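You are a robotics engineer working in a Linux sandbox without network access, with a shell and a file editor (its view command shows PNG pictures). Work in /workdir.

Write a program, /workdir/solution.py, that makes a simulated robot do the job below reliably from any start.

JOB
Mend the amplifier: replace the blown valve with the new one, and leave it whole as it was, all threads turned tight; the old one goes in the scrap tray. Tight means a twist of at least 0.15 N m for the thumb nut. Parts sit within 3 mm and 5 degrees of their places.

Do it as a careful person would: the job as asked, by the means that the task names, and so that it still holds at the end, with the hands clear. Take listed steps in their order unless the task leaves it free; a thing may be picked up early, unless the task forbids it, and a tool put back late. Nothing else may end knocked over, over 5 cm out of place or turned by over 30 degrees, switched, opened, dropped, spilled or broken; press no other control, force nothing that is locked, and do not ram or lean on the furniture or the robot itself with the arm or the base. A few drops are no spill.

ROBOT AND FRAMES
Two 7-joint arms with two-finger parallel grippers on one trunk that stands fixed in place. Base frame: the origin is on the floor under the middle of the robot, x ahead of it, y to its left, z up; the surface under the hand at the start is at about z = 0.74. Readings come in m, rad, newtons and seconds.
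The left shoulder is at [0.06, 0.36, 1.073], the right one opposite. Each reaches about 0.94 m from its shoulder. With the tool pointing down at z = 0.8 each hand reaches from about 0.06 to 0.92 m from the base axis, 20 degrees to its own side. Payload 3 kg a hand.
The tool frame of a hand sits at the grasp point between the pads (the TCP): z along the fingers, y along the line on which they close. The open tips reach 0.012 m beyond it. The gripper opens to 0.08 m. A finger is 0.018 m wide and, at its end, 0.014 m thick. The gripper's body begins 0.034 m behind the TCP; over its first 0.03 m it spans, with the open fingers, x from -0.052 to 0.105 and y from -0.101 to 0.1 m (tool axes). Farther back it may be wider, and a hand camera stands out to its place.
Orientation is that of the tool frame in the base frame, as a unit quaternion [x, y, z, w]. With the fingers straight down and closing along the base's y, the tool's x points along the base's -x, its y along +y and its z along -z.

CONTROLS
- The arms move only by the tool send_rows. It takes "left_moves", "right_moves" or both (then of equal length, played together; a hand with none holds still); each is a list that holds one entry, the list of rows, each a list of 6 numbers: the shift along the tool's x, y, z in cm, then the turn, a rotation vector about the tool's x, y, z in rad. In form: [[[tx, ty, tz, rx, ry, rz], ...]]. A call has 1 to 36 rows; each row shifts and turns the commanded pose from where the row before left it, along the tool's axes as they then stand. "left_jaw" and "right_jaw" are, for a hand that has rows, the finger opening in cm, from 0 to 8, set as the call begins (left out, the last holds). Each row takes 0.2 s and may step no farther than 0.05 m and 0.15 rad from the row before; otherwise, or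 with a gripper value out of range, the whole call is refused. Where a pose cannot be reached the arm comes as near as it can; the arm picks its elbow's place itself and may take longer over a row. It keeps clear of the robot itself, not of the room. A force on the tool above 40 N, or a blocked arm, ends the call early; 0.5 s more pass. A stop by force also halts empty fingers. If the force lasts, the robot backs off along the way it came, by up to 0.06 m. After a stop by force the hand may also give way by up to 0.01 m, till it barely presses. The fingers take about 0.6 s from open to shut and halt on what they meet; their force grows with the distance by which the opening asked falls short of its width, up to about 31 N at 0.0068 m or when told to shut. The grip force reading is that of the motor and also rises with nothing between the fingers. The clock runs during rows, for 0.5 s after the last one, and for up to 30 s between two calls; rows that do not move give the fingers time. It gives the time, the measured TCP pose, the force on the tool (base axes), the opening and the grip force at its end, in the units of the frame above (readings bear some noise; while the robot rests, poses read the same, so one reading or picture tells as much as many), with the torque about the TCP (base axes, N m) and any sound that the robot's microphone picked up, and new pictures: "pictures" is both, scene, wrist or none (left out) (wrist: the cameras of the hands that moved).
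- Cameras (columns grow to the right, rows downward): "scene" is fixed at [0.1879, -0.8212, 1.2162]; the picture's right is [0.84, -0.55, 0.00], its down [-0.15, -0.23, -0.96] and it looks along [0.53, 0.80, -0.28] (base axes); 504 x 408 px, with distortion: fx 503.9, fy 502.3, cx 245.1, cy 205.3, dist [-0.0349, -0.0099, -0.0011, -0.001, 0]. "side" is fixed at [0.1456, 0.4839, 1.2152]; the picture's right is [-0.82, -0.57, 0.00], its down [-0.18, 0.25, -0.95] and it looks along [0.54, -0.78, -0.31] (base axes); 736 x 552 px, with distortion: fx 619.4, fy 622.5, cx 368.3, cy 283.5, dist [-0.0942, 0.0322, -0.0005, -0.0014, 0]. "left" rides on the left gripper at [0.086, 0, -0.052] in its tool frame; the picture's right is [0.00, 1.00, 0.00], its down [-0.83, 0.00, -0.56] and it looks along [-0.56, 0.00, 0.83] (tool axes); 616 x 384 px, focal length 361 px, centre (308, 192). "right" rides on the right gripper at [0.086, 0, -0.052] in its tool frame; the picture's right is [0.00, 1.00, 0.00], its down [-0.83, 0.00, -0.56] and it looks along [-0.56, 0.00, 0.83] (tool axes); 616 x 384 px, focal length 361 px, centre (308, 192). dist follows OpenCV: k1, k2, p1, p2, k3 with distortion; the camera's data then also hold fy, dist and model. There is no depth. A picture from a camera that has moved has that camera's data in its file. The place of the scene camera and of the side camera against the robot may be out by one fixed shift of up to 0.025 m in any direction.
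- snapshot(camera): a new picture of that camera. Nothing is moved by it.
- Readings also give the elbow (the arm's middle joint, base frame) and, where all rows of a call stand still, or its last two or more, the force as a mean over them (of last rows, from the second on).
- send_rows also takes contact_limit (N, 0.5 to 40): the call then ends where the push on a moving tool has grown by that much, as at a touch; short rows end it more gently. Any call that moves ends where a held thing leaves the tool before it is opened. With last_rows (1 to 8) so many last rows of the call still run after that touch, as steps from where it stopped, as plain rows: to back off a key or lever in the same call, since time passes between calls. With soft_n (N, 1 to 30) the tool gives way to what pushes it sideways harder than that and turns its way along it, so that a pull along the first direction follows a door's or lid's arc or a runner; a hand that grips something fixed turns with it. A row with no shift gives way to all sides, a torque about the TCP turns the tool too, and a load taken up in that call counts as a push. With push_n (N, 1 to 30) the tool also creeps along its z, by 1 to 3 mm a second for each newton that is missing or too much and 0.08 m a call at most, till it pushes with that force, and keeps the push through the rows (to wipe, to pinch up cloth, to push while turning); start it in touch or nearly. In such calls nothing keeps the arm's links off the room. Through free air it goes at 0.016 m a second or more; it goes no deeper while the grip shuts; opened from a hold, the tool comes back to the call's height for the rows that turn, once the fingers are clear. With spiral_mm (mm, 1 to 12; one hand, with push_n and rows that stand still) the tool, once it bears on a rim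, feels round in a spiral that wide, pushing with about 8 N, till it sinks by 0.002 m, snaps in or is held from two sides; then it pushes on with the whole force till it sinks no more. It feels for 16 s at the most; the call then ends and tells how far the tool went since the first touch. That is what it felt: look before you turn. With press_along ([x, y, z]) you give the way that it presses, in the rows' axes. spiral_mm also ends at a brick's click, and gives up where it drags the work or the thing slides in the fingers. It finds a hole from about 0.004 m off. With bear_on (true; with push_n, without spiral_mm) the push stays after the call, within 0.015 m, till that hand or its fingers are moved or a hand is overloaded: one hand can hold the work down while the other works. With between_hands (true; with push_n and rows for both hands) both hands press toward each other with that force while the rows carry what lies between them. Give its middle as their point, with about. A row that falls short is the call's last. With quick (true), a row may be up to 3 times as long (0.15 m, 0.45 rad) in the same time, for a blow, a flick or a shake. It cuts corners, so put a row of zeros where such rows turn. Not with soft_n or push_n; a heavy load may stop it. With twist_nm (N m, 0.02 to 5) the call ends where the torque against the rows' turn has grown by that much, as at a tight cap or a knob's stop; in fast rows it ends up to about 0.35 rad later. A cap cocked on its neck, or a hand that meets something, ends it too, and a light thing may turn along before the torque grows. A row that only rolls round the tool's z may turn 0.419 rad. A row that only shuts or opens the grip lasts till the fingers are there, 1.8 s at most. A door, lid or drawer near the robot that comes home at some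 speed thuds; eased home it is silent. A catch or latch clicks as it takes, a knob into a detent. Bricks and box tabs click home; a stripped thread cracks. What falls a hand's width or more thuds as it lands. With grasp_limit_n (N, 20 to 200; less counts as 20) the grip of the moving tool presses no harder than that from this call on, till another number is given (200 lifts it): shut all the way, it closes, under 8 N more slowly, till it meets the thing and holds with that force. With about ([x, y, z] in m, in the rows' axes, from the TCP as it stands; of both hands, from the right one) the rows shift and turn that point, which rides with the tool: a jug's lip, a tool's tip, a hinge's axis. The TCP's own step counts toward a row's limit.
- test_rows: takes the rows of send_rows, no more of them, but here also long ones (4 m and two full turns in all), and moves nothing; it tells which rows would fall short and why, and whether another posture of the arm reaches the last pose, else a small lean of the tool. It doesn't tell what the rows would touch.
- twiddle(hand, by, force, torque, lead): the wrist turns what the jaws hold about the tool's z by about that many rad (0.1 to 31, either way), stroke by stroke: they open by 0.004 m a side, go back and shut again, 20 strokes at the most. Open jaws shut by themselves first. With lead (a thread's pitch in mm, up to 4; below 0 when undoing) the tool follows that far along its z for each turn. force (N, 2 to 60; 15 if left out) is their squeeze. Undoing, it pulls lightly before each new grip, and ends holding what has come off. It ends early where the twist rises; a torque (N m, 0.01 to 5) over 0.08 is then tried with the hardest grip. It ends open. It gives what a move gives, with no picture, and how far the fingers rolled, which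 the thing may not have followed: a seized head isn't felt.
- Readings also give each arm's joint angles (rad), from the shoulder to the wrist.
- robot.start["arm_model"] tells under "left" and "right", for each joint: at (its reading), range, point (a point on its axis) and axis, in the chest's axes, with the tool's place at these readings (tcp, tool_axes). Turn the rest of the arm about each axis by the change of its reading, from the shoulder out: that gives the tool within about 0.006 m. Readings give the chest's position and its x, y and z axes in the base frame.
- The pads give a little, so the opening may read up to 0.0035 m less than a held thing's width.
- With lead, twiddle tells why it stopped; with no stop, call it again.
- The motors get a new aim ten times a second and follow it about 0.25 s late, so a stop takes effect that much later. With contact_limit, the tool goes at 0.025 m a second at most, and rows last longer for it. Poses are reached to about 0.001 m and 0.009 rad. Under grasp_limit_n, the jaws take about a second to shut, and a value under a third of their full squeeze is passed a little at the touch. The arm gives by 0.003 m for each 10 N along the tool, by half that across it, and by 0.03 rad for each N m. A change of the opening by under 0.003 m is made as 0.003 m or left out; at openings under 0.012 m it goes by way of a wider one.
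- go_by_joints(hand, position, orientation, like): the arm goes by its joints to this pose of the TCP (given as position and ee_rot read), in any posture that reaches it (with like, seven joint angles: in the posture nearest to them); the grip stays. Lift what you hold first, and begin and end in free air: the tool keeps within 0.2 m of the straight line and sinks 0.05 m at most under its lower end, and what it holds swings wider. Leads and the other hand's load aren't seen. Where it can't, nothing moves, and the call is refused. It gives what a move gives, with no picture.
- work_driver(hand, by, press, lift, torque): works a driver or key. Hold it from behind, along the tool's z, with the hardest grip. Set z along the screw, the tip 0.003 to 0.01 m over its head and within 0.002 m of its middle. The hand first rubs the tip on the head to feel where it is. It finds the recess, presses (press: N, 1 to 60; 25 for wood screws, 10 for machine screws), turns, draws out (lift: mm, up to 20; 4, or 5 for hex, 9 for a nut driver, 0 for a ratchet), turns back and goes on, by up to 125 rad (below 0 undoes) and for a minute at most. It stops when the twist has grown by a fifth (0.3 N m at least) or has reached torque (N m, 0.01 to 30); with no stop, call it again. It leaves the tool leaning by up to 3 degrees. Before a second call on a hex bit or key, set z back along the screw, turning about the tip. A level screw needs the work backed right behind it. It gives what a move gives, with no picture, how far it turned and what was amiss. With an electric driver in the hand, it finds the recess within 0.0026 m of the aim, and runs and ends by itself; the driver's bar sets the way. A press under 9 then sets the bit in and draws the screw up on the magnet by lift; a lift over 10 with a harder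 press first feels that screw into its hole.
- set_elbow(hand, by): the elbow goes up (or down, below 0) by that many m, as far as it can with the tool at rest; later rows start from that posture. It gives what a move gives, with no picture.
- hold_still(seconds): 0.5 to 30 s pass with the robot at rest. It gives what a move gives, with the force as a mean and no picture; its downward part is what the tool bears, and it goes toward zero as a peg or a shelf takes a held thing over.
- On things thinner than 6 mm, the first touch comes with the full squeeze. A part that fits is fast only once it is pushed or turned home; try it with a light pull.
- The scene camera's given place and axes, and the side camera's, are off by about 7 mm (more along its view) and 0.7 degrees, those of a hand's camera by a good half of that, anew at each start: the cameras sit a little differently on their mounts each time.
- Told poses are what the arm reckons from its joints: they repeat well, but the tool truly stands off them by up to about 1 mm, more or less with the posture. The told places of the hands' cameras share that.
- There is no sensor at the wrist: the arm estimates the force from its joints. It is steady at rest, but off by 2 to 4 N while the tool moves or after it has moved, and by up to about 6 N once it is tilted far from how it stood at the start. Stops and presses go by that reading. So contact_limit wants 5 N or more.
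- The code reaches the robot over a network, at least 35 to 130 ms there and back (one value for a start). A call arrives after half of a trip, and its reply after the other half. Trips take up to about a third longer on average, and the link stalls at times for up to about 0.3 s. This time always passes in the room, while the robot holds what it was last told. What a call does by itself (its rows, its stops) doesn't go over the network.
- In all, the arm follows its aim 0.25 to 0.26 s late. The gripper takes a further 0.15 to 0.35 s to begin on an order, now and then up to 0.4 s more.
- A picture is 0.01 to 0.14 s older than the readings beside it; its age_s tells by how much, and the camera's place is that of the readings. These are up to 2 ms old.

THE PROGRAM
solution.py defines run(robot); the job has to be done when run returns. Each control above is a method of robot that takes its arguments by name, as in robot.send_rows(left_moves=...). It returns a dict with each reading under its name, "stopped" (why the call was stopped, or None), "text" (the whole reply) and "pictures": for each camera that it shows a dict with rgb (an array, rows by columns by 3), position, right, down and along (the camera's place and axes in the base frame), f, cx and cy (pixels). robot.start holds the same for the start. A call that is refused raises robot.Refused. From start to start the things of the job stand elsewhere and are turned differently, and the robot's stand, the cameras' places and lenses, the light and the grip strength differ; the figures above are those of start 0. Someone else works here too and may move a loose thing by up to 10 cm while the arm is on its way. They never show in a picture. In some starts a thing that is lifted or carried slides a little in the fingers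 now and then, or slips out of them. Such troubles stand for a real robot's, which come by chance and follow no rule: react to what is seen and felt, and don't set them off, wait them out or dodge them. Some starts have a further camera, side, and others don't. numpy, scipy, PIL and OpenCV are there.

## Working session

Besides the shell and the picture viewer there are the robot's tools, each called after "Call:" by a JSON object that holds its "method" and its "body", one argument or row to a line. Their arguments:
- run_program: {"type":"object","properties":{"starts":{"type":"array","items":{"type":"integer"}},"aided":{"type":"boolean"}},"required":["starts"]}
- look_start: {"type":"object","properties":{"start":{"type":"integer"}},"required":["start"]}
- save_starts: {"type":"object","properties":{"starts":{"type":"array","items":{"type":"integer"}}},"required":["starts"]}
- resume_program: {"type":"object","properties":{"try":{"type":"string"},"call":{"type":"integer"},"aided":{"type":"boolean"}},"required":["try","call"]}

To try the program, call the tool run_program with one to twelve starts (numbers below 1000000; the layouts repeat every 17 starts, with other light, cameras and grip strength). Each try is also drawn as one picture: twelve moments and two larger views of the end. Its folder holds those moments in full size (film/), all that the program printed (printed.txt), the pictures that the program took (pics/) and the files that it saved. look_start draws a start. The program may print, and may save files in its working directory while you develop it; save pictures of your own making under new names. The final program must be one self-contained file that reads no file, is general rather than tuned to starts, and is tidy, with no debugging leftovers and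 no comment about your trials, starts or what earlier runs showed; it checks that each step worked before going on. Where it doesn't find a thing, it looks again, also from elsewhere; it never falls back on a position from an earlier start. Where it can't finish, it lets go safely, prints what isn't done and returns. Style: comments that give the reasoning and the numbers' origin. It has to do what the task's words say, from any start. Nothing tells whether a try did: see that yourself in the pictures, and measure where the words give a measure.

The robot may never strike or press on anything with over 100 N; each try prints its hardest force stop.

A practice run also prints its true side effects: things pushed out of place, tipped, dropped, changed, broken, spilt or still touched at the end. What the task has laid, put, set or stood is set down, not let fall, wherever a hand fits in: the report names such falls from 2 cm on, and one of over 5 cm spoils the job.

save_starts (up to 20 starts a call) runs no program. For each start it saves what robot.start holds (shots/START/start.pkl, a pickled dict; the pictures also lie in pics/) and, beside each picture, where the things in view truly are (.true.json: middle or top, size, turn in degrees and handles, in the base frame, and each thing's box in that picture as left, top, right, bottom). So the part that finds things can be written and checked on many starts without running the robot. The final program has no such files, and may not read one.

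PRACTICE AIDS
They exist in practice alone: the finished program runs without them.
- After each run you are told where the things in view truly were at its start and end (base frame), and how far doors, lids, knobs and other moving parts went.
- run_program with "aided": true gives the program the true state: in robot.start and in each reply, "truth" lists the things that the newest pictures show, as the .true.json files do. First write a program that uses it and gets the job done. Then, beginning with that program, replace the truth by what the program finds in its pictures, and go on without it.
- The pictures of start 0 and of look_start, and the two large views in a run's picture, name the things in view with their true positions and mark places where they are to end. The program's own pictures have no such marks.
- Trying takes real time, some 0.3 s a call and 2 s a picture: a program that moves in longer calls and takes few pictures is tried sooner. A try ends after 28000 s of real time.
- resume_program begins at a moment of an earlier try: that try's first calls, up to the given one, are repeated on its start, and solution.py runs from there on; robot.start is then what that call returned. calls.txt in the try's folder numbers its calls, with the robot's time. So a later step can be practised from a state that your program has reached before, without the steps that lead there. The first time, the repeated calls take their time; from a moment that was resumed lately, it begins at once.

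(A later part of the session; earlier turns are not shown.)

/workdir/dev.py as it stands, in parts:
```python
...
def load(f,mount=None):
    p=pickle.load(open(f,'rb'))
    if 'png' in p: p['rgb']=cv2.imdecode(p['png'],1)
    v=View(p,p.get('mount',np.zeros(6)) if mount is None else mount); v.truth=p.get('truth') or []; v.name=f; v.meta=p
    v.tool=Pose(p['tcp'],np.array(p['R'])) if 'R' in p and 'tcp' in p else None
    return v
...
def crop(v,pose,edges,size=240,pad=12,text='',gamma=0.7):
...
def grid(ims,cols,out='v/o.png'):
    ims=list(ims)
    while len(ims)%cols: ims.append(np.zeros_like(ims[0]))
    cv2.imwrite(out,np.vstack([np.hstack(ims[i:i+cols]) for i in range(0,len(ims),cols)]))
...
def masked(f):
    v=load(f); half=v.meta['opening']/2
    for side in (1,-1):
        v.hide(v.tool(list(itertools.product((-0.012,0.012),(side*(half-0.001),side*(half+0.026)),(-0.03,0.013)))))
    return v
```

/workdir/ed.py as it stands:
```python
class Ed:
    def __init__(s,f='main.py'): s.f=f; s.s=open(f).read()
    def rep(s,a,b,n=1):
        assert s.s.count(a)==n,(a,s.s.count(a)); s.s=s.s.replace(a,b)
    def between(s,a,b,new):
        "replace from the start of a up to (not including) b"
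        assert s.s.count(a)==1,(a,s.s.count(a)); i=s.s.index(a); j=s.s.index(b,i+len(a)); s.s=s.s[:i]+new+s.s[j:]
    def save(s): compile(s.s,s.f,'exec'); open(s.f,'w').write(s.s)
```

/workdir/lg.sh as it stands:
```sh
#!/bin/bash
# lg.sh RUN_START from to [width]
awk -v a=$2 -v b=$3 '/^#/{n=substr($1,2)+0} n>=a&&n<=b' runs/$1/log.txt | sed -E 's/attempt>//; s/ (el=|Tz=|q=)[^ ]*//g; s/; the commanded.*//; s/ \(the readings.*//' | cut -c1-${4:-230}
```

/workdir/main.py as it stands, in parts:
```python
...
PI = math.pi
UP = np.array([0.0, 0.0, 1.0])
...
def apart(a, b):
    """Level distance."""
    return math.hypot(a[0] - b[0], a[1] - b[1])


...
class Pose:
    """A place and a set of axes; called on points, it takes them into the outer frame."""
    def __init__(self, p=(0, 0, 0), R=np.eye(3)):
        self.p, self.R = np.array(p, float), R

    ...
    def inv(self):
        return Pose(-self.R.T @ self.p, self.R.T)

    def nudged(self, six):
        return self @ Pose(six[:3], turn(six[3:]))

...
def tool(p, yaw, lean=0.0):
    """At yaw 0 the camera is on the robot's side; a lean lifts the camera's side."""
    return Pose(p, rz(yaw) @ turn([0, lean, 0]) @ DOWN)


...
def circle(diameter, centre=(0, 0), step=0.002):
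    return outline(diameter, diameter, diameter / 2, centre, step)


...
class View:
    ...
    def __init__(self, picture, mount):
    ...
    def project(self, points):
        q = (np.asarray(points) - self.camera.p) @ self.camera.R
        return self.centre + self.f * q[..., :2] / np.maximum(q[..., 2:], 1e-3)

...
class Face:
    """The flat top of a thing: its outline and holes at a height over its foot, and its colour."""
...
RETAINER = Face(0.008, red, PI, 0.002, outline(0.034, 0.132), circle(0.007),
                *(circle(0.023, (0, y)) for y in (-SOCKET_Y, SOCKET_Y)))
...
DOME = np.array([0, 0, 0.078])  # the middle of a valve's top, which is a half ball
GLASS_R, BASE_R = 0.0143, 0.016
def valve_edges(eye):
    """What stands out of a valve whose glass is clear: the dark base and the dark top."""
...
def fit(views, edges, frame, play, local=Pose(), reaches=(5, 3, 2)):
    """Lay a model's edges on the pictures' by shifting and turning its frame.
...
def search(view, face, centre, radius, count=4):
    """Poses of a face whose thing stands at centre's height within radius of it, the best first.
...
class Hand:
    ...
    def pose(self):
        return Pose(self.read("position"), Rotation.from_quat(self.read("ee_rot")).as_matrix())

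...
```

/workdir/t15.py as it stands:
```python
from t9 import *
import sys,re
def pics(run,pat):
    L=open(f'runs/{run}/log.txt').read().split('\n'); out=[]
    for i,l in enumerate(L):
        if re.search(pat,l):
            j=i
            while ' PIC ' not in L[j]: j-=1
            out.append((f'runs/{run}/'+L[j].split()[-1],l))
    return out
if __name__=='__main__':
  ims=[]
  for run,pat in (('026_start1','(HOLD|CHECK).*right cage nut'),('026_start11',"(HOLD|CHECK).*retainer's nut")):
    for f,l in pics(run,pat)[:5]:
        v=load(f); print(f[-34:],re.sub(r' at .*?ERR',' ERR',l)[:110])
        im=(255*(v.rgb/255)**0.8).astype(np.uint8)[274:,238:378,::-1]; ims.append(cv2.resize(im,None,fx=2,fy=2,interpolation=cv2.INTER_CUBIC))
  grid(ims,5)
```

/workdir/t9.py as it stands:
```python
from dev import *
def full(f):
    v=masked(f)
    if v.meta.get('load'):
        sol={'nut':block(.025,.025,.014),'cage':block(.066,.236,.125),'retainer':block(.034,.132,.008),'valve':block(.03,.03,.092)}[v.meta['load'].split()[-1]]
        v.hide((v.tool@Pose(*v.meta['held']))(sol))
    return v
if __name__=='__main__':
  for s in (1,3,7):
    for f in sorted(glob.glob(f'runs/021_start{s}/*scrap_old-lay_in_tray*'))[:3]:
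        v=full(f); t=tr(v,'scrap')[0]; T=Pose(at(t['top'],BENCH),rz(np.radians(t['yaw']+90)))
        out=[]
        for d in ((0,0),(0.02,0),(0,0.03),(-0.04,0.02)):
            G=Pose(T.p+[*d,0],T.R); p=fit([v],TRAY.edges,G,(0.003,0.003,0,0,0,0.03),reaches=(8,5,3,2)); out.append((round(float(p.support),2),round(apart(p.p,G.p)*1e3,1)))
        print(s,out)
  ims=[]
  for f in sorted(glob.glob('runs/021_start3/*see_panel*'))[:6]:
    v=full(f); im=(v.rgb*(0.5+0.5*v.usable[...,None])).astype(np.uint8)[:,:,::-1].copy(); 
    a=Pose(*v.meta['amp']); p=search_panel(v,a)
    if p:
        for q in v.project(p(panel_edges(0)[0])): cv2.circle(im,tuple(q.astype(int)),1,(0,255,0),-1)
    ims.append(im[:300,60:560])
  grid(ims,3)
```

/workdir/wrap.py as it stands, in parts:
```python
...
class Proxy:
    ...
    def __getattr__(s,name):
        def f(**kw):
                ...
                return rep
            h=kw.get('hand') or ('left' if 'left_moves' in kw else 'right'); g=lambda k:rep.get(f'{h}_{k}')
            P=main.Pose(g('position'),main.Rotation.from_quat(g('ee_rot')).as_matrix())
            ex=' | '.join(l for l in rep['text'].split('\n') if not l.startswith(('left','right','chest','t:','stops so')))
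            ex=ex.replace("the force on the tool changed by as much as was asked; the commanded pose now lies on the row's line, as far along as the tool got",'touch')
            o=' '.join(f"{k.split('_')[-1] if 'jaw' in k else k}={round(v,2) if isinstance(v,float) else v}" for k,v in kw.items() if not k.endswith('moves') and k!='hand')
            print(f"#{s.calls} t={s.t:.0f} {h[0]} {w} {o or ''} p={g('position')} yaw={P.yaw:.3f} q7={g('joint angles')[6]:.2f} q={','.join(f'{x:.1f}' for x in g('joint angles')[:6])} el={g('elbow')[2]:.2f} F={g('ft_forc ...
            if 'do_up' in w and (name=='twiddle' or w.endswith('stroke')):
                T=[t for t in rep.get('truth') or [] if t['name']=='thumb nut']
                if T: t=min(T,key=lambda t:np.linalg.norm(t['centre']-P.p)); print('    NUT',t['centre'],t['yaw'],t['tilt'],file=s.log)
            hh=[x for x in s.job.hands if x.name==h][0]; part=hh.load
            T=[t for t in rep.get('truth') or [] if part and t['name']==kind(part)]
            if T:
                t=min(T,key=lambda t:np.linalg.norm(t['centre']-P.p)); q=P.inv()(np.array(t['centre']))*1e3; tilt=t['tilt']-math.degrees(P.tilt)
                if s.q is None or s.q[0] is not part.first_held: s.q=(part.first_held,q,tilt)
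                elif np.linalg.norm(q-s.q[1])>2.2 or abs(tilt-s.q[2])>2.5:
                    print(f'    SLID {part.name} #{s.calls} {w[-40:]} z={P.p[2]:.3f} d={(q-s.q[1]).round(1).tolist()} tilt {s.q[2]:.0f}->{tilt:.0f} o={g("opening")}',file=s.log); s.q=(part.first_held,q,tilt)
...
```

```bash
cd /workdir; ./lg.sh 026_start10 835 925 210 | grep -v REACH | tail -42; cat > t22.py <<'EOF'
from t15 import *
ims=[]
for run in ('026_start9','026_start10'):
    n=0
    for f in sorted(glob.glob(f'runs/{run}/p*.pkl')):
        if 'scene' in f: continue
        v=load(f); T=[t for t in tr(v,'thumb nut') if t['tilt']>150 and t['centre'][2]<0.76]
        if not T: continue
        c=np.array(T[0]['centre']); q=v.project(c); d=np.linalg.norm(c-v.camera.p)
        if not(20<q[0]<596 and 20<q[1]<364): continue
        r=0.022*v.f/d; k=100/r; M=np.array([[k,0,100-k*q[0]],[0,k,100-k*q[1]]])
        im=cv2.warpAffine(v.rgb.astype(np.uint8)[:,:,::-1],M,(200,200),flags=cv2.INTER_CUBIC).copy(); cv2.putText(im,f'{f.split("/")[-1][:4]} {d:.2f}',(2,12),0,0.45,(255,0,0),1); ims.append(im); n+=1
        if n>=12: break
grid(ims,6)
EOF
python3 t22.py
```

```text
    SIGHT right cage nut none; truth []
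#885 t=1379 r do_up>take>fetch>locate>views>watch>travel>rise>move  p=[0.4522, 0.1987, 1.0112] yaw=1.052 q7=0.02 F=[-0.9, 1.1, -0.3] o=0.044 g=0.1 
#886 t=1381 r do_up>take>fetch>locate>views>watch>travel>swing position=[0.4521987007561704, 0.10135015141522216, 1.012] orientation=[-0.7071067811865475, 0.7071067811865477, 0.0, 0.0] like=[0.866237998265381, 
#887 t=1382 r do_up>take>fetch>locate>views>watch>travel>move jaw=8.0 p=[0.4522, 0.1019, 0.9722] yaw=1.565 q7=-0.59 F=[-0.8, -0.2, 0.9] o=0.0801 g=0.1 
#888 t=1382 PIC p100_right_views-watch.pkl
    SIGHT right cage nut at [0.4519, 0.1991, 0.7431] yaw -0.0 tilt 0.0
#889 t=1383 r do_up>take>fetch>travel>rise>move  p=[0.452, 0.1015, 1.0119] yaw=1.565 q7=-0.61 F=[-1.3, 0.1, 0.2] o=0.0801 g=0.1 
#890 t=1385 r do_up>take>fetch>travel>swing position=[0.45193053488318047, 0.19910791594165794, 1.012] orientation=[-0.4999999999999999, 0.8660254037844386, 0.0, 0.0] like=[0.9594044706837899, 0.2, 0, 1.8, 0, 1
#891 t=1386 r do_up>take>fetch>travel>move jaw=4.4 p=[0.4518, 0.1991, 0.9719] yaw=1.047 q7=0.04 F=[-1.2, 0.3, 0.9] o=0.044 g=0.2 
#892 t=1394 r do_up>take>fetch>travel>lower contact_limit=10 p=[0.4529, 0.1992, 0.7896] yaw=1.047 q7=0.10 F=[-1.1, 1.5, 2.0] o=0.044 g=0.1 
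#893 t=1395 r do_up>take>fetch>travel>move jaw=4.4 p=[0.4529, 0.1991, 0.7897] yaw=1.047 q7=0.10 F=[-1.1, 1.4, 1.9] o=0.044 g=0.0 
#894 t=1395 PIC p101_right_take-fetch.pkl
    SIGHT right cage nut at [0.4518, 0.1993, 0.7431] yaw -0.0 tilt 0.0
#895 t=1396 r do_up>take>fetch>close_on>move jaw=4.4 p=[0.4521, 0.1996, 0.7897] yaw=1.047 q7=0.09 F=[-1.2, 1.2, 1.5] o=0.044 g=0.0 
#896 t=1398 r do_up>take>fetch>close_on>lower contact_limit=8 p=[0.4523, 0.1994, 0.7529] yaw=1.047 q7=0.11 F=[-1.4, 1.8, 1.0] o=0.044 g=0.1 stopped in row 5 (right hand): touch
#897 t=1400 r do_up>take>fetch>close_on>grip jaw=0 p=[0.4522, 0.1995, 0.7529] yaw=1.047 q7=0.11 F=[-1.5, 1.8, 0.8] o=0.0238 g=44.6 
#898 t=1401 r do_up>take>fetch>grip_across>release>grip jaw=4.4 p=[0.4521, 0.1995, 0.7529] yaw=1.047 q7=0.11 F=[-1.5, 1.9, 0.8] o=0.0439 g=0.0 
#900 t=1403 r do_up>take>fetch>grip_across>release>move  p=[0.4525, 0.1995, 0.7975] yaw=1.047 q7=0.10 F=[-1.5, 1.4, -0.8] o=0.0439 g=0.1 
#902 t=1405 r do_up>take>fetch>grip_across>travel>rise>move  p=[0.4527, 0.2002, 1.0112] yaw=1.047 q7=0.03 F=[-0.5, 1.0, -0.6] o=0.0439 g=0.0 
#903 t=1408 r do_up>take>fetch>grip_across>travel>swing position=[0.45206479359315555, 0.19914958633708313, 1.012] orientation=[0.9659258262890682, -0.258819045102521, 0.0, 0.0] like=[0.9592785113685799, 0.2, 0
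#904 t=1409 r do_up>take>fetch>grip_across>travel>move  p=[0.4522, 0.1993, 0.9722] yaw=2.616 q7=-1.57 F=[-0.8, 0.6, 1.1] o=0.0439 g=0.0 
#905 t=1417 r do_up>take>fetch>grip_across>travel>lower contact_limit=10 p=[0.4525, 0.1995, 0.7899] yaw=2.616 q7=-1.52 F=[-0.4, 0.5, 0.9] o=0.0439 g=0.0 
#906 t=1418 r do_up>take>fetch>grip_across>travel>move  p=[0.4522, 0.1997, 0.7901] yaw=2.616 q7=-1.52 F=[-0.5, 0.6, 0.9] o=0.0439 g=0.0 
#907 t=1418 r do_up>take>fetch>grip_across>close_on>move jaw=4.4 p=[0.4522, 0.1997, 0.7901] yaw=2.616 q7=-1.52 F=[-0.5, 0.6, 0.9] o=0.0439 g=0.0 
#908 t=1419 r do_up>take>fetch>grip_across>close_on>move  p=[0.4514, 0.199, 0.7901] yaw=2.616 q7=-1.53 F=[-1.3, 1.4, 0.2] o=0.0439 g=0.1 
#909 t=1420 r do_up>take>fetch>grip_across>close_on>move  p=[0.4528, 0.1988, 0.7899] yaw=2.624 q7=-1.53 F=[-1.9, 1.6, -0.1] o=0.0439 g=0.1 
#910 t=1421 r do_up>take>fetch>grip_across>close_on>move  p=[0.4516, 0.1993, 0.7901] yaw=2.616 q7=-1.52 F=[-1.5, 1.5, -0.3] o=0.0439 g=0.0 
#911 t=1423 r do_up>take>fetch>grip_across>close_on>lower contact_limit=8 p=[0.451, 0.1997, 0.7526] yaw=2.616 q7=-1.51 F=[-1.1, 0.0, 1.9] o=0.0439 g=0.1 stopped in row 5 (right hand): touch
#912 t=1425 r do_up>take>fetch>grip_across>close_on>grip jaw=0 p=[0.451, 0.1997, 0.7527] yaw=2.616 q7=-1.51 F=[-1.1, -0.2, 1.7] o=0.0 g=31.5 
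#913 t=1426 r do_up>take>fetch>grip_across>close_on>grip jaw=4.4 p=[0.451, 0.1997, 0.7527] yaw=2.616 q7=-1.51 F=[-1.1, -0.2, 1.7] o=0.0444 g=0.1 
#915 t=1428 r do_up>take>fetch>grip_across>close_on>move  p=[0.4513, 0.1994, 0.8029] yaw=2.616 q7=-1.52 F=[-0.5, 2.2, 0.1] o=0.0444 g=0.1 
#917 t=1430 r do_up>take>fetch>locate>views>watch>travel>rise>move  p=[0.452, 0.1994, 1.0118] yaw=2.616 q7=-1.56 F=[0.5, 1.1, -0.3] o=0.0444 g=0.1 
#918 t=1432 r do_up>take>fetch>locate>views>watch>travel>swing position=[0.45206479359315555, 0.10155044877586447, 1.012] orientation=[-0.7071067811865475, 0.7071067811865477, 0.0, 0.0] like=[0.8666206899545355
#919 t=1433 r do_up>take>fetch>locate>views>watch>travel>move jaw=8.0 p=[0.4528, 0.1023, 0.9724] yaw=1.568 q7=-0.61 F=[-1.9, 1.0, -0.1] o=0.0801 g=0.0 
#920 t=1433 PIC p102_right_views-watch.pkl
    SIGHT right cage nut none; truth [([0.656, 0.005, 0.895], 0), ([0.42, 0.34, 0.747], 0), ([0.432, 0.128, 0.747], 180)]
#921 t=1434 r do_up>take>fetch>locate>views>watch>travel>rise>move  p=[0.4524, 0.1021, 1.0119] yaw=1.568 q7=-0.62 F=[-1.3, 0.8, -0.9] o=0.0801 g=0.0 
#922 t=1436 r do_up>take>fetch>locate>views>watch>travel>swing position=[0.4520647935931555, 0.06260517717196959, 1.0305033896321771] orientation=[-0.7071067811865475, 0.7071067811865477, 0.0, 0.0] like=[0.8228
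#923 t=1436 r do_up>take>fetch>locate>views>watch>travel>move jaw=8.0 p=[0.4522, 0.0628, 1.0306] yaw=1.571 q7=-0.74 F=[-1.0, 1.2, 0.3] o=0.0801 g=0.0 
#924 t=1436 PIC p103_right_views-watch.pkl
    SIGHT right cage nut at [0.433, 0.1285, 0.7431] yaw -0.0 tilt 0.0 ERR [1.0, 0.5, -3.9] yaw 58.0 truetilt 180
#925 t=1438 r do_up>take>fetch>travel>swing position=[0.4330059387393055, 0.12850533328840577, 1.012] orientation=[-0.4999999999999999, 0.8660254037844386, 0.0, 0.0] like=[0.9186695232463805, 0.2, 0, 1.8, 0, 1.
```

View /workdir/v/o.png

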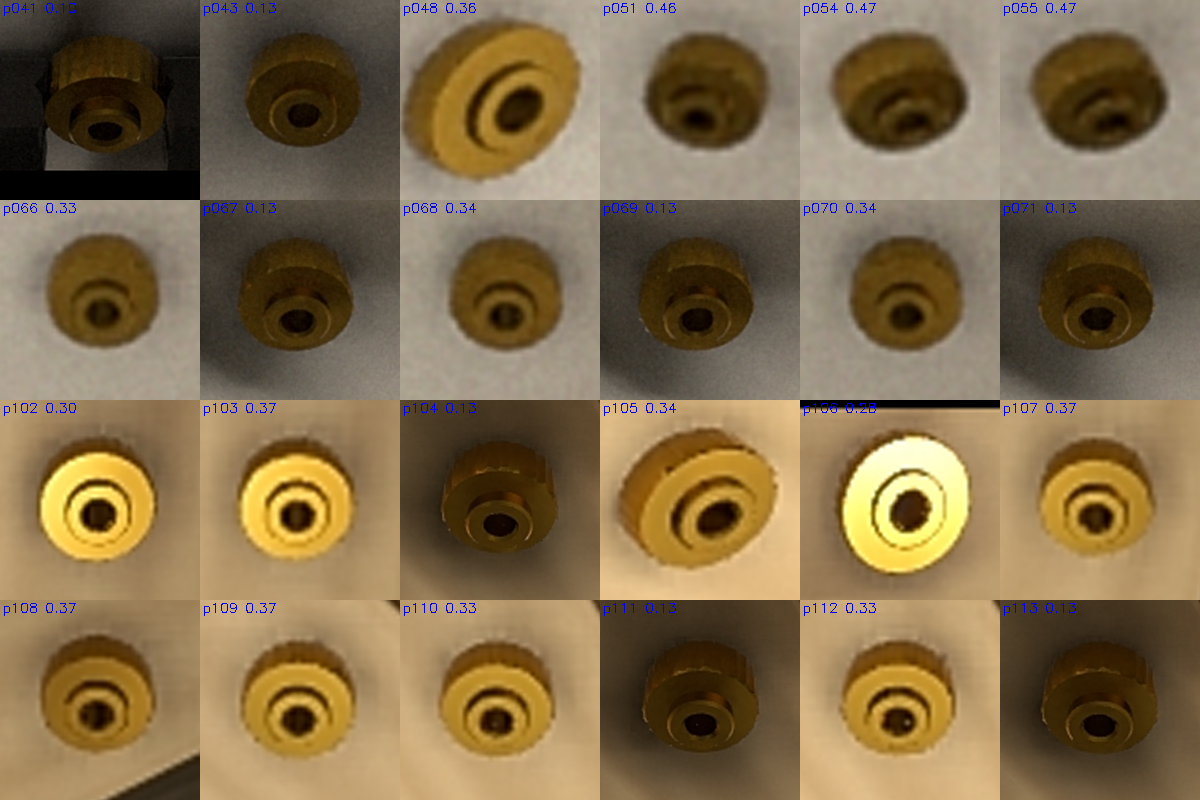

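```bash
cd /workdir; cat > t23.py <<'EOF'
from t15 import *
import os
def ring(d,z,a=np.linspace(0,2*PI,40,endpoint=False)):
    out=np.stack([np.cos(a),np.sin(a),0*a],1); return d/2*out+z*UP,np.cross(UP,out)
def join(*parts): return tuple(np.vstack(x) for x in zip(*parts))
def near(eye,n=24,w=1.2): return math.atan2(eye[1],eye[0])+np.linspace(-w,w,n)
full_=lambda n:np.linspace(0,2*PI,n,endpoint=False)
def up(eye,t=0.010): return join(ring(0.0246,0.014,full_(76)),ring(0.0064,0.014,full_(20)),ring(0.0246,0.014-t,near(eye)))
def over(eye,t=0.010,b=0.013): return join(ring(0.0246,t,full_(76)),ring(0.0064,0.014,full_(20)),ring(b,0.014,full_(40)),ring(0.0246,0,near(eye)))
if __name__=='__main__':
  fs=[glob.glob(f'runs/026_start{s}/p{n:03d}*')[0] for s,n in ((9,43),(9,67),(9,69),(9,71),(10,104),(10,111),(10,113))]
  V=[]
  for f in fs:
    v=masked(f); t=[t for t in tr(v,'thumb nut') if t['tilt']>150][0]; V.append((v,Pose(at(t['centre'],BENCH))))
  for t in (0.009,0.0095,0.010,0.0105):
    print(t,[round(np.mean([fit([v],lambda e:over(e,t,b),g,(.005,.005,0,0,0,0),reaches=(8,5,3,2)).support for v,g in V]),3) for b in (0.012,0.013,0.0135,0.014,0.0145,0.015)])
  ims=[]
  for v,g in V:
    p=fit([v],over,g,(.005,.005,0,0,0,0),reaches=(8,5,3,2)); ims.append(crop(v,p,over,300,text=f'{p.support:.2f} {((p.p-g.p)*1e3).round(1)[:2]}',gamma=0.5))
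  for f,l in pics('026_start1','HOLD.*cage nut')[:1]+pics('026_start11',"HOLD.*retainer's nut")[:2]+pics('026_start9',"HOLD.*right cage")[:2]:
    v=masked(f); g=v.tool@Pose((0,0,0.014),DOWN); p=fit([v],up,g,(.002,.002,0.002,0,0,0),reaches=(8,5,3,2)); ims.append(crop(v,p,up,300,text=f'{p.support:.2f}',gamma=0.5))
  grid(ims,4)
EOF
python3 t23.py
```

```text
0.009 [np.float64(0.558), np.float64(0.631), np.float64(0.647), np.float64(0.628), np.float64(0.63), np.float64(0.637)]
0.0095 [np.float64(0.584), np.float64(0.641), np.float64(0.631), np.float64(0.604), np.float64(0.665), np.float64(0.631)]
0.01 [np.float64(0.624), np.float64(0.629), np.float64(0.645), np.float64(0.657), np.float64(0.672), np.float64(0.661)]
0.0105 [np.float64(0.574), np.float64(0.612), np.float64(0.645), np.float64(0.636), np.float64(0.673), np.float64(0.558)]
```

View /workdir/v/o.png

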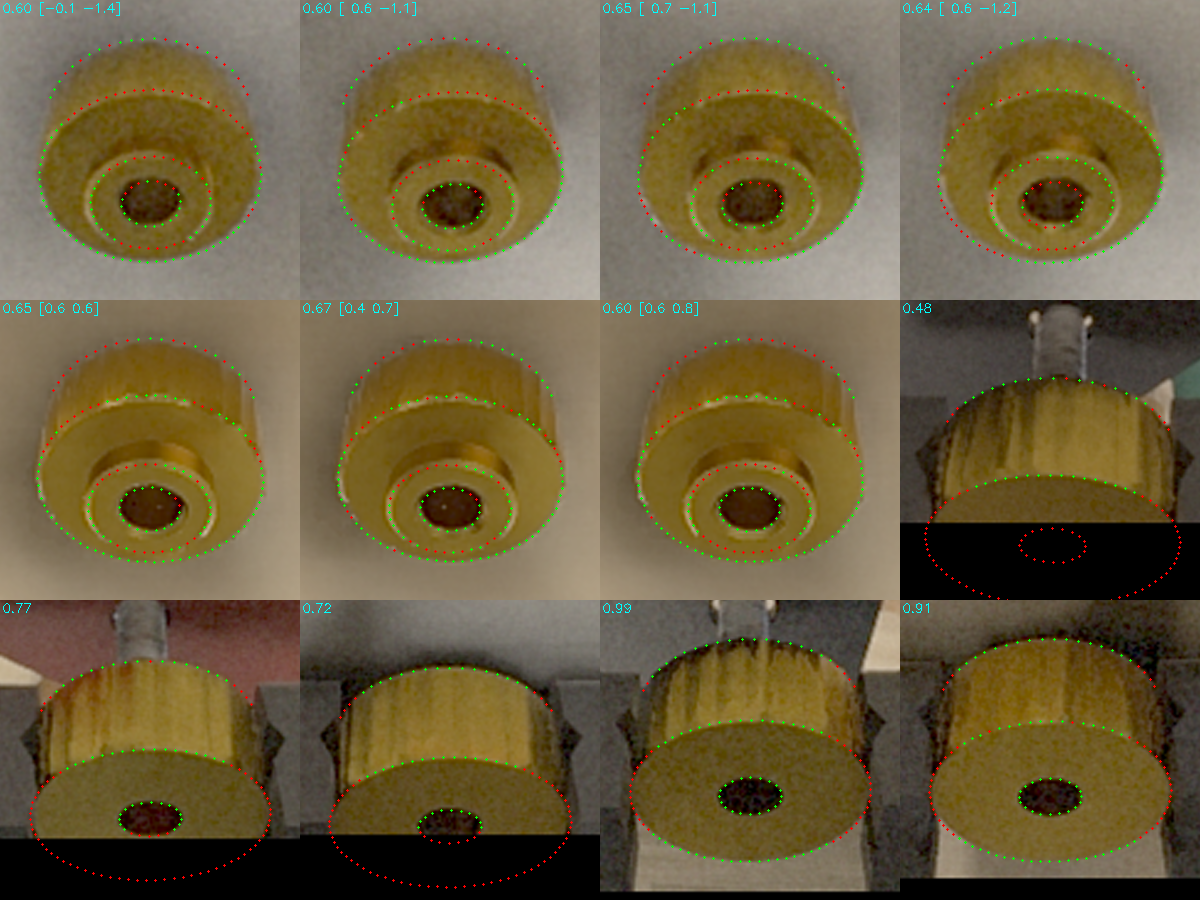

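```bash
cd /workdir; cp main.py main_026.py; cat > e1.py <<'EOF'
from ed import Ed
e=Ed()
e.rep('''    def __init__(self, height, colour, period, cell, *loops):
        self.height, self.colour, self.period, self.cell, self.loops = height, colour, period, cell, loops
''','''    def __init__(self, height, colour, period, cell, *loops, edges=None):
        self.height, self.colour, self.period, self.cell, self.loops = height, colour, period, cell, loops
        self.edges = edges or (lambda eye: (self.points, self.tangents))  # as seen from a place
''')
e.rep('''    def edges(self, eye):
        return self.points, self.tangents

''','')
e.rep('''NUT = Face(0.014, brass, 0, 0.001, circle(0.0246, step=0.001), circle(0.0064, step=0.001))
''','''def rim(diameter, z, eye=None):
    """The points and tangents of a level circle, or only of its part that faces the eye."""
    a = np.linspace(0, 2 * PI, round(3000 * diameter), endpoint=False)
    if eye is not None:
        a = math.atan2(eye[1], eye[0]) + np.linspace(-1.2, 1.2, 25)
    out = np.stack([np.cos(a), np.sin(a), 0 * a], 1)
    return diameter / 2 * out + z * UP, np.cross(UP, out)


def joined(*edges):
    return tuple(np.vstack(x) for x in zip(*edges))


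# A nut is a knurled head 10 mm thick on a boss 4 mm high; one that has fallen may lie boss up.
HEAD, BOSS, HOLE = 0.0246, 0.014, 0.0064
NUT = Face(0.014, brass, 0, 0.001, circle(HEAD, step=0.001), circle(HOLE, step=0.001),
           edges=lambda eye: joined(rim(HEAD, 0.014), rim(HOLE, 0.014), rim(HEAD, 0.004, eye)))
UPTURNED = Face(0.010, brass, 0, 0.001, circle(HEAD, step=0.001),
                edges=lambda eye: joined(rim(HEAD, 0.010), rim(HOLE, 0.014), rim(BOSS, 0.014), rim(HEAD, 0, eye)))
''')
e.between('''    towards = math.atan2(eye[1], eye[0])
    parts = []''','''    graze = math.acos''','''    towards = math.atan2(eye[1], eye[0])
    parts = [rim(2 * BASE_R - 0.0006, 0.015, eye), rim(2 * GLASS_R, 0.0735, eye)]
''')
e.rep('''    parts.append((DOME + GLASS_R * out, np.cross(sight, out)))
    return tuple(np.vstack(x) for x in zip(*parts))''','''    return joined(*parts, (DOME + GLASS_R * out, np.cross(sight, out)))''')
e.rep("(0.4 if face is NUT else 0.25):  # large things are often partly hidden","(0.25 if face.period else 0.4):  # the large things are often partly hidden")
e.rep("for z in (0.019, 0.023, 0.027, 0.031)]","for z in (0.018, 0.021, 0.024, 0.027)]")
e.rep("light[i + 15] + 5 < 1.4 * (flank[i] + 5)","light[i + 15] + 5 < 1.2 * (flank[i] + 5)")
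e.save()
EOF
python3 e1.py; cat > t24.py <<'EOF'
from t15 import *
import os,random
random.seed(1)
rows=[]
fs=[f for f in sorted(glob.glob('runs/026_start*/p*.pkl')) if re.search('fetch|straddle|put_aside-set_down|views-watch',f)]
out={}
for f in fs:
    p=pickle.load(open(f,'rb'))
    if p.get('load') or not re.search('nut|do_up|put_aside',p['where']) or 'panel' in p['where']: continue
    v=masked(f)
    for t in tr(v,'thumb nut'):
        c=np.array(t['centre']); q=v.project(c); d=np.linalg.norm(c-v.camera.p)
        if not(150<q[0]<466 and 60<q[1]<330): continue
        foot=c-0.007*UP; A=search(v,NUT,foot,0.02,1); B=search(v,UPTURNED,foot,0.02,1)
        key=('inv' if t['tilt']>150 else 'up','near' if d<0.2 else 'far')
        g=lambda L:(L[0].support,L[0].score,apart(L[0].p,c)*1e3) if L else (0,0,0)
        out.setdefault(key,[]).append((*g(A),*g(B),f))
pickle.dump(out,open('v/t24.pkl','wb'))
for k,r in out.items():
    R=np.array([x[:6] for x in r]); d=R[:,0]-R[:,3]
    print(k,len(R),'supA',np.percentile(R[:,0],[0,5,50,100]),'supB',np.percentile(R[:,3],[0,5,50,100]),'diff',np.sort(d)[:4],np.sort(d)[-4:],'err',np.percentile(R[:,2 if k[0]=='up' else 5],[50,95,100]))
    for x in r:
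        if x[0 if k[0]=='up' else 3]==0: print('   miss',x[-1],np.array(x[:6]))
EOF
time python3 t24.py
```

```text
('up', 'near') 141 supA [0.   0.   0.84 1.  ] supB [0.   0.   0.   0.71] diff [0. 0. 0. 0.] [0.98 0.99 0.99 1.  ] err [0.89 1.78 2.11]
   miss runs/026_start1/p045_left_take-fetch.pkl [0 0 0 0 0 0]
   miss runs/026_start1/p046_left_fetch-lift.pkl [0 0 0 0 0 0]
   miss runs/026_start1/p052_left_put_aside-set_down.pkl [0 0 0 0 0 0]
   miss runs/026_start11/p065_right_take-fetch.pkl [0 0 0 0 0 0]
   miss runs/026_start11/p074_right_take-fetch.pkl [0 0 0 0 0 0]
   miss runs/026_start13/p042_left_put_aside-set_down.pkl [0 0 0 0 0 0]
   miss runs/026_start15/p065_left_take-fetch.pkl [0 0 0 0 0 0]
   miss runs/026_start5/p046_left_put_aside-set_down.pkl [0 0 0 0 0 0]
   miss runs/026_start5/p074_left_take-fetch.pkl [0 0 0 0 0 0]
   miss runs/026_start8/p032_right_put_aside-set_down.pkl [0 0 0 0 0 0]
   miss runs/026_start9/p067_right_take-fetch.pkl [0 0 0 0 0 0]
('up', 'far') 125 supA [0.   0.   0.83 1.  ] supB [0.  0.  0.6 0.8] diff [0. 0. 0. 0.] [0.68 0.71 0.72 0.74] err [1.   1.72 2.08]
   miss runs/026_start1/p036_left_unscrew-straddle.pkl [0 0 0 0 0 0]
   miss runs/026_start1/p041_left_views-watch.pkl [0 0 0 0 0 0]
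   miss runs/026_start1/p042_left_views-watch.pkl [0 0 0 0 0 0]
   miss runs/026_start1/p043_left_views-watch.pkl [0 0 0 0 0 0]
   miss runs/026_start1/p044_left_views-watch.pkl [0 0 0 0 0 0]
   miss runs/026_start1/p048_left_put_aside-set_down.pkl [0 0 0 0 0 0]
   miss runs/026_start10/p032_right_unscrew-straddle.pkl [0 0 0 0 0 0]
   miss runs/026_start10/p036_left_unscrew-straddle.pkl [0 0 0 0 0 0]
   miss runs/026_start11/p028_right_unscrew-straddle.pkl [0 0 0 0 0 0]
   miss runs/026_start12/p032_right_unscrew-straddle.pkl [0 0 0 0 0 0]
   miss runs/026_start12/p036_left_unscrew-straddle.pkl [0 0 0 0 0 0]
   miss runs/026_start12/p042_left_put_aside-set_down.pkl [0 0 0 0 0 0]
   miss runs/026_start13/p032_left_unscrew-straddle.pkl [0 0 0 0 0 0]
   miss runs/026_start13/p092_right_do_up-straddle.pkl [0 0 0 0 0 0]
   miss runs/026_start14/p028_right_unscrew-straddle.pkl [0 0 0 0 0 0]
   miss runs/026_start14/p032_left_unscrew-straddle.pkl [0 0 0 0 0 0]
   miss runs/026_start15/p028_right_unscrew-straddle.pkl [0 0 0 0 0 0]
   miss runs/026_start15/p032_left_unscrew-straddle.pkl [0 0 0 0 0 0]
   miss runs/026_start3/p038_right_unscrew-straddle.pkl [0 0 0 0 0 0]
   miss runs/026_start4/p018_right_unscrew-straddle.pkl [0 0 0 0 0 0]
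   miss runs/026_start5/p032_right_unscrew-straddle.pkl [0 0 0 0 0 0]
   miss runs/026_start5/p036_left_unscrew-straddle.pkl [0 0 0 0 0 0]
   miss runs/026_start5/p098_left_do_up-straddle.pkl [0 0 0 0 0 0]
   miss runs/026_start5/p101_left_do_up-straddle.pkl [0 0 0 0 0 0]
   miss runs/026_start8/p018_right_unscrew-straddle.pkl [0 0 0 0 0 0]
   miss runs/026_start9/p018_right_unscrew-straddle.pkl [0 0 0 0 0 0]
('inv', 'far') 35 supA [0.   0.55 0.91 0.96] supB [0.78 0.8  0.88 0.96] diff [-0.79 -0.32 -0.22 -0.11] [0.06 0.06 0.06 0.09] err [1.15 1.51 1.68]
('inv', 'near') 24 supA [0.   0.   0.   0.53] supB [0.   0.57 0.69 0.83] diff [-0.8  -0.75 -0.72 -0.71] [-0.3  -0.27 -0.22  0.  ] err [0.98 1.32 1.35]
   miss runs/026_start9/p106_right_fetch-lift.pkl [0 0 0 0 0 0]
real	0m5.381s
user	0m5.310s
sys	0m0.163s
```

```bash
cd /workdir; cat > t25.py <<'EOF'
from t15 import *
out=pickle.load(open('v/t24.pkl','rb'))
ims=[]
for x in out[('up','near')]:
    if x[0]==0 or x[3]>0:
        print(x[-1],np.array(x[:6]))
        if x[0]==0:
            v=masked(x[-1]); ims.append(cv2.resize(v.rgb.astype(np.uint8)[:,:,::-1],None,fx=0.5,fy=0.5))
grid(ims,4)
print(np.sort([x[0] for x in out[('up','near')] if x[0]>0])[:8])
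EOF
python3 t25.py
```

```text
runs/026_start1/p039_left_put_aside-set_down.pkl [0.78 0.74 0.96 0.62 0.79 3.97]
runs/026_start1/p045_left_take-fetch.pkl [0 0 0 0 0 0]
runs/026_start1/p046_left_fetch-lift.pkl [0 0 0 0 0 0]
runs/026_start1/p052_left_put_aside-set_down.pkl [0.91 0.77 1.23 0.55 0.8  4.25]
runs/026_start1/p052_left_put_aside-set_down.pkl [0 0 0 0 0 0]
runs/026_start1/p075_left_take-fetch.pkl [0.89 0.77 0.62 0.56 0.83 3.83]
runs/026_start1/p090_left_take-fetch.pkl [0.76 0.77 0.95 0.58 0.86 4.43]
runs/026_start10/p032_right_unscrew-straddle.pkl [0.83 0.68 1.38 0.51 0.62 4.86]
runs/026_start10/p039_left_put_aside-set_down.pkl [0.82 0.74 0.69 0.52 0.77 3.69]
runs/026_start10/p046_left_put_aside-set_down.pkl [0.79 0.69 0.83 0.5  0.72 3.93]
runs/026_start10/p069_left_take-fetch.pkl [0.88 0.69 0.83 0.68 0.71 6.33]
runs/026_start11/p031_right_put_aside-set_down.pkl [0.9  0.71 0.92 0.54 0.75 3.37]
runs/026_start11/p035_right_put_aside-set_down.pkl [0.88 0.72 1.48 0.6  0.75 4.53]
runs/026_start11/p065_right_take-fetch.pkl [0 0 0 0 0 0]
runs/026_start11/p074_right_take-fetch.pkl [0 0 0 0 0 0]
runs/026_start11/p096_right_take-fetch.pkl [0.78 0.66 2.11 0.51 0.67 5.6 ]
runs/026_start11/p105_right_take-fetch.pkl [0.83 0.66 1.99 0.54 0.69 5.59]
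runs/026_start11/p110_right_take-fetch.pkl [0.82 0.68 1.76 0.54 0.71 5.48]
runs/026_start12/p032_right_unscrew-straddle.pkl [0.81 0.66 1.56 0.5  0.67 2.54]
runs/026_start13/p031_left_put_aside-set_down.pkl [0.89 0.66 1.39 0.51 0.68 4.22]
runs/026_start13/p032_left_unscrew-straddle.pkl [0.86 0.7  0.54 0.52 0.73 3.85]
runs/026_start13/p035_left_put_aside-set_down.pkl [0.95 0.71 0.83 0.56 0.76 4.05]
runs/026_start13/p039_left_unscrew-straddle.pkl [0.85 0.63 0.49 0.5  0.59 3.83]
runs/026_start13/p042_left_put_aside-set_down.pkl [0.86 0.68 1.95 0.52 0.7  5.14]
runs/026_start13/p042_left_put_aside-set_down.pkl [0 0 0 0 0 0]
runs/026_start13/p068_left_take-fetch.pkl [0.96 0.81 1.63 0.6  0.89 4.93]
runs/026_start13/p094_left_take-fetch.pkl [0.98 0.79 0.98 0.56 0.86 4.35]
runs/026_start14/p031_right_put_aside-set_down.pkl [0.88 0.72 1.74 0.53 0.71 4.96]
runs/026_start14/p032_left_unscrew-straddle.pkl [0.87 0.7  0.16 0.53 0.68 3.31]
runs/026_start14/p035_left_put_aside-set_down.pkl [0.82 0.71 0.88 0.54 0.73 3.95]
runs/026_start15/p032_left_unscrew-straddle.pkl [0.87 0.72 0.24 0.56 0.75 3.42]
runs/026_start15/p035_left_put_aside-set_down.pkl [0.88 0.82 1.05 0.57 0.86 4.25]
runs/026_start15/p039_left_unscrew-straddle.pkl [0.85 0.65 0.33 0.53 0.59 3.59]
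runs/026_start15/p042_left_put_aside-set_down.pkl [0.86 0.72 0.47 0.5  0.69 3.52]
runs/026_start15/p042_left_put_aside-set_down.pkl [0.92 0.66 0.77 0.71 0.58 6.07]
runs/026_start15/p065_left_take-fetch.pkl [0.83 0.72 0.67 0.55 0.78 4.01]
runs/026_start15/p065_left_take-fetch.pkl [0 0 0 0 0 0]
runs/026_start3/p041_right_put_aside-set_down.pkl [0.71 0.7  0.91 0.59 0.77 3.31]
runs/026_start3/p045_right_put_aside-set_down.pkl [0.72 0.67 0.3  0.54 0.72 3.29]
runs/026_start3/p049_right_unscrew-straddle.pkl [0.68 0.62 0.75 0.53 0.53 3.34]
runs/026_start3/p078_right_take-fetch.pkl [0.74 0.64 0.78 0.53 0.62 3.39]
runs/026_start3/p093_right_take-fetch.pkl [0.74 0.68 0.25 0.52 0.72 3.67]
runs/026_start4/p025_right_put_aside-set_down.pkl [0.88 0.75 0.96 0.53 0.8  4.28]
runs/026_start5/p036_left_unscrew-straddle.pkl [0.89 0.68 0.57 0.55 0.66 3.84]
runs/026_start5/p039_left_put_aside-set_down.pkl [0.86 0.7  1.46 0.58 0.72 5.  ]
runs/026_start5/p043_left_unscrew-straddle.pkl [0.78 0.57 0.57 0.5  0.53 3.91]
runs/026_start5/p046_left_put_aside-set_down.pkl [0.95 0.74 1.09 0.61 0.78 4.6 ]
runs/026_start5/p046_left_put_aside-set_down.pkl [0 0 0 0 0 0]
runs/026_start5/p074_left_take-fetch.pkl [0.9  0.73 0.98 0.57 0.75 4.57]
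runs/026_start5/p074_left_take-fetch.pkl [0 0 0 0 0 0]
runs/026_start5/p092_left_take-fetch.pkl [0.96 0.72 1.34 0.56 0.75 4.85]
runs/026_start5/p098_left_do_up-straddle.pkl [0.99 0.68 0.58 0.57 0.7  3.82]
runs/026_start5/p101_left_do_up-straddle.pkl [0.95 0.68 0.67 0.53 0.74 3.94]
runs/026_start8/p018_right_unscrew-straddle.pkl [0.82 0.7  0.87 0.51 0.69 2.69]
runs/026_start8/p025_right_put_aside-set_down.pkl [0.93 0.69 0.71 0.6  0.74 3.67]
runs/026_start8/p032_right_put_aside-set_down.pkl [0.85 0.64 0.74 0.58 0.7  3.9 ]
runs/026_start8/p032_right_put_aside-set_down.pkl [0 0 0 0 0 0]
runs/026_start8/p056_right_take-fetch.pkl [0.87 0.7  0.78 0.59 0.75 3.8 ]
runs/026_start8/p066_right_take-fetch.pkl [0.89 0.58 0.52 0.53 0.54 3.81]
runs/026_start8/p071_right_take-fetch.pkl [0.96 0.71 0.46 0.57 0.75 3.69]
runs/026_start9/p025_right_put_aside-set_down.pkl [0.91 0.72 0.62 0.57 0.74 2.47]
runs/026_start9/p067_right_take-fetch.pkl [0 0 0 0 0 0]
runs/026_start9/p078_right_take-fetch.pkl [0.64 0.67 0.59 0.57 0.7  3.05]
[0.64 0.64 0.66 0.67 0.68 0.68 0.68 0.68]
```

View /workdir/v/o.png

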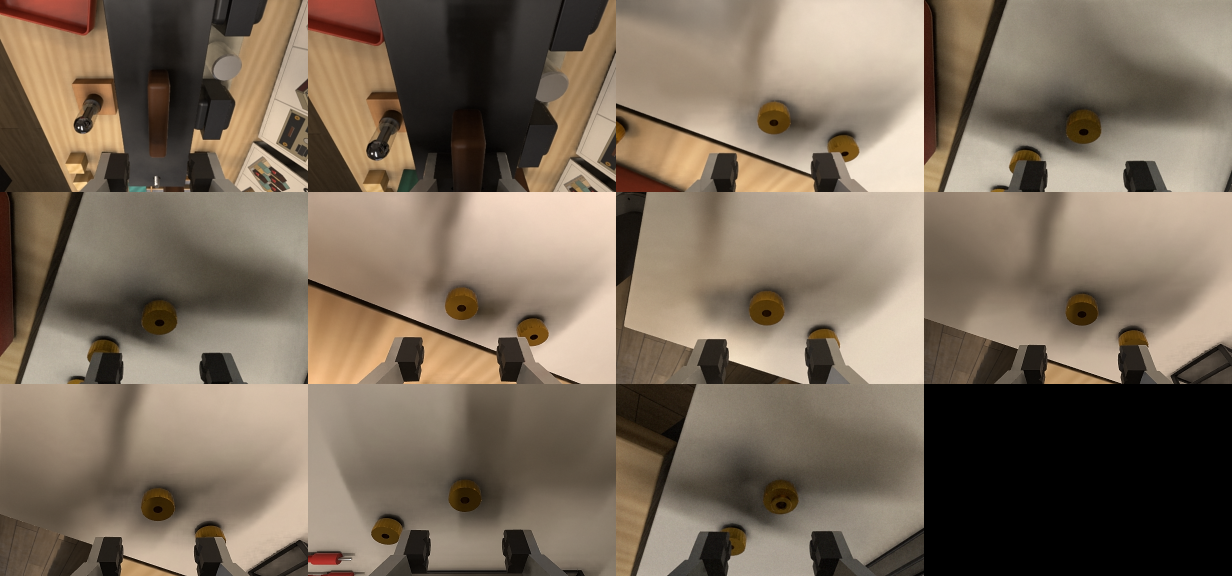

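```bash
cd /workdir; cat > t26.py <<'EOF'
from t15 import *
import os
from wrap import kind
class H: pass
def seen(view,pose,edges,held,starts,pitch):
    fits=[fit([view],edges,pose.nudged(np.array([0,0,z,0,p,0])),(0.0002,0.0005,0.004,0.01,pitch,0.01),held,(6,3,2)) for z,p in starts]
    b=max(fits,key=lambda p:p.support); r=pose.inv()@b; r.support=b.support; return r
ED={'nut':NUT.edges,'cage':held_cage_edges,'retainer':RETAINER.edges,'valve':valve_edges}
HZ={'nut':.007,'cage':.0745,'retainer':.004,'valve':.046}
KN={'nut':['thumb nut'],'cage':['valve cage'],'retainer':['valve retainer'],'valve':['valve','blown valve']}
def truth(v,k):
    T=[t for t in v.truth if t['name'] in KN[k]]
    if not T: return None
    t=min(T,key=lambda t:np.linalg.norm(t['centre']-v.tool.p))
    return (v.tool.inv()(np.array(t['centre'])),t['tilt']) if np.linalg.norm(t['centre']-v.tool.p)<0.1 else None
rows=[]
for d in sorted(glob.glob('runs/02[26]_start*')):
    run=os.path.basename(d); L=pics(run,'^    (HOLD|CHECK)'); first=None
    for f,l in L:
        v=masked(f)
        if 'HOLD' in l: first=v; state={}; continue
        k=v.meta['load'].split()[-1]; a,b=truth(first,k),truth(v,k)
        if a is None or b is None or a[1]>100: continue
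        res=[]
        for name,pitch,starts in (('old',0.08,list(itertools.product(0.002*np.arange(-1,6),0.1*np.arange(-2,3)))),('new',0.01,[(z,0) for z in 0.002*np.arange(-1,9)])):
            if name not in state:
                h=Pose(*v.meta['held']); state[name]=[h,seen(first,first.tool,ED[k],h,[(0,0)],pitch),h]
            fh,fs,held=state[name]
            s=seen(v,v.tool,ED[k],held,[(0,0)],pitch)
            if s.support<0.85*fs.support or name=='new': s=seen(v,v.tool,ED[k],held,starts,pitch)
            held=s@fs.inv()@fh; state[name][2]=held
            c=(0,0,HZ[k]); res+=[*((held(c)-fh(c)-(b[0]-a[0]))*1e3)[[0,2]],s.support/fs.support]
        rows.append((k,f,(b[0]-a[0])*1e3,b[1],np.array(res)))
for k in ED:
    R=np.array([r[4] for r in rows if r[0]==k]); print(k,len(R),'max',abs(R).max(0),'p90',np.percentile(abs(R),90,axis=0),'minsup',R.min(0)[[2,5]])
for r in rows:
    if abs(r[4][[3,4]]).max()>1.6 or r[4][5]<0.7: print(r[0],r[1][5:],r[2].round(1),r[3],r[4])
EOF
time python3 t26.py
```

```text
nut 122 max [1.71 2.5  1.59 1.7  2.45 1.57] p90 [0.97 1.   1.18 0.92 1.   1.17] minsup [0.73 0.74]
cage 42 max [2.43 1.76 1.43 2.25 1.47 1.4 ] p90 [1.73 1.14 1.17 1.56 1.03 1.18] minsup [0.81 0.81]
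retainer 31 max [0.95 1.23 1.22 0.92 1.19 1.22] p90 [0.72 0.85 1.12 0.7  0.78 1.12] minsup [0.88 0.83]
valve 38 max [2.3  5.95 1.32 2.7  5.19 1.32] p90 [1.7  3.7  1.22 1.12 4.04 1.28] minsup [0.86 0.81]
valve 022_start13/p051_left_lay_in_tray-check_hold.pkl [-0.   0.4 -0.7] 0 [ 0.12  0.4   1.18 -1.06  4.11  1.24]
valve 022_start13/p068_right_lay_in_tray-check_hold.pkl [-3.9  0.5  2. ] 4 [ 2.3  -1.59  1.2   2.7  -4.02  1.18]
cage 022_start14/p037_right_set_down-check_hold.pkl [-0.9  0.2  0. ] 0 [2.43 0.95 1.04 2.25 0.82 1.07]
valve 022_start14/p051_right_lay_in_tray-check_hold.pkl [-0.2  0.3 -0.7] 0 [ 0.17  0.72  0.91 -0.99  4.57  1.1 ]
valve 022_start14/p066_right_lay_in_tray-check_hold.pkl [ 0.1 -0.7  6. ] 0 [ 0.97 -3.1   1.02 -0.76  2.55  1.26]
cage 022_start3/p027_right_set_down-check_hold.pkl [-0.7 -0.  -0.2] 0 [2.22 1.76 1.19 1.87 1.47 1.13]
valve 022_start3/p041_right_lay_in_tray-check_hold.pkl [-0.2 -0.3 -0.7] 0 [ 0.03  0.57  0.86 -0.68  2.6   0.98]
nut 022_start4/p024_right_set_down-check_hold.pkl [ 1.5 -0.9  0.1] 0 [-1.71 -0.73  1.13 -1.7  -0.84  1.01]
valve 026_start11/p049_right_lay_in_tray-check_hold.pkl [ 0.2  0.6 -0.5] 0 [-0.06  0.48  1.09 -0.86  2.87  1.09]
cage 026_start11/p082_right_bring_over_seat-check_hold.pkl [-1.  -0.5  0.1] 0 [2.03 0.1  1.02 1.81 0.05 0.93]
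nut 026_start12/p034_right_set_down-check_hold.pkl [-0.8  0.2 -0.6] 0 [0.77 2.5  1.01 0.9  2.45 1.02]
valve 026_start12/p053_right_lay_in_tray-check_hold.pkl [0.4 0.3 0. ] 0 [-0.3   0.23  1.03 -0.86  2.03  0.93]
valve 026_start13/p049_left_lay_in_tray-check_hold.pkl [ 0.8 -0.1 -0.4] 1 [-0.58  0.38  0.98 -2.13  5.19  1.  ]
valve 026_start15/p058_left_bring_over_seat-check_hold.pkl [ 0.2  0.1 -1.2] 0 [-1.24  3.64  0.96 -1.45  4.4   0.99]
valve 026_start3/p059_right_lay_in_tray-check_hold.pkl [-0.  0. -1.] 0 [-0.58  2.27  0.91 -0.45  2.02  0.87]
cage 026_start9/p086_right_bring_over_seat-check_hold.pkl [-0.7  0.2  0. ] 1 [1.76 0.46 0.91 1.75 0.46 0.9 ]
real	0m13.169s
user	0m13.006s
sys	0m0.222s
```

```bash
cd /workdir; cat > t27.py <<'EOF'
from t15 import *
ims=[]
for f in ('022_start13/p051','026_start13/p049','026_start15/p058','022_start14/p066'):
    f=glob.glob('runs/'+f+'*')[0]; run=f.split('/')[1]
    L=pics(run,'^    (HOLD|CHECK)'); i=[x[0] for x in L].index(f); j=max(k for k in range(i) if 'HOLD' in L[k][1])
    held=Pose(*load(L[j+1][0]).meta['held'])
    for g in (L[j][0],f):
        v=masked(g); p=v.tool@held; P=v.project(p(valve_edges(p.inv()(v.camera.p))[0]))
        im=cv2.resize((255*(v.rgb/255)**0.6).astype(np.uint8)[104:,218:398,::-1],None,fx=1.7,fy=1.7,interpolation=cv2.INTER_CUBIC)
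        for q in P[::2]: cv2.circle(im,tuple(np.round((q-[218,104]+0.5)*1.7).astype(int)),1,(0,255,0),-1)
        ims.append(im)
grid(ims,4)
EOF
python3 t27.py
```

```text
(no output)
```

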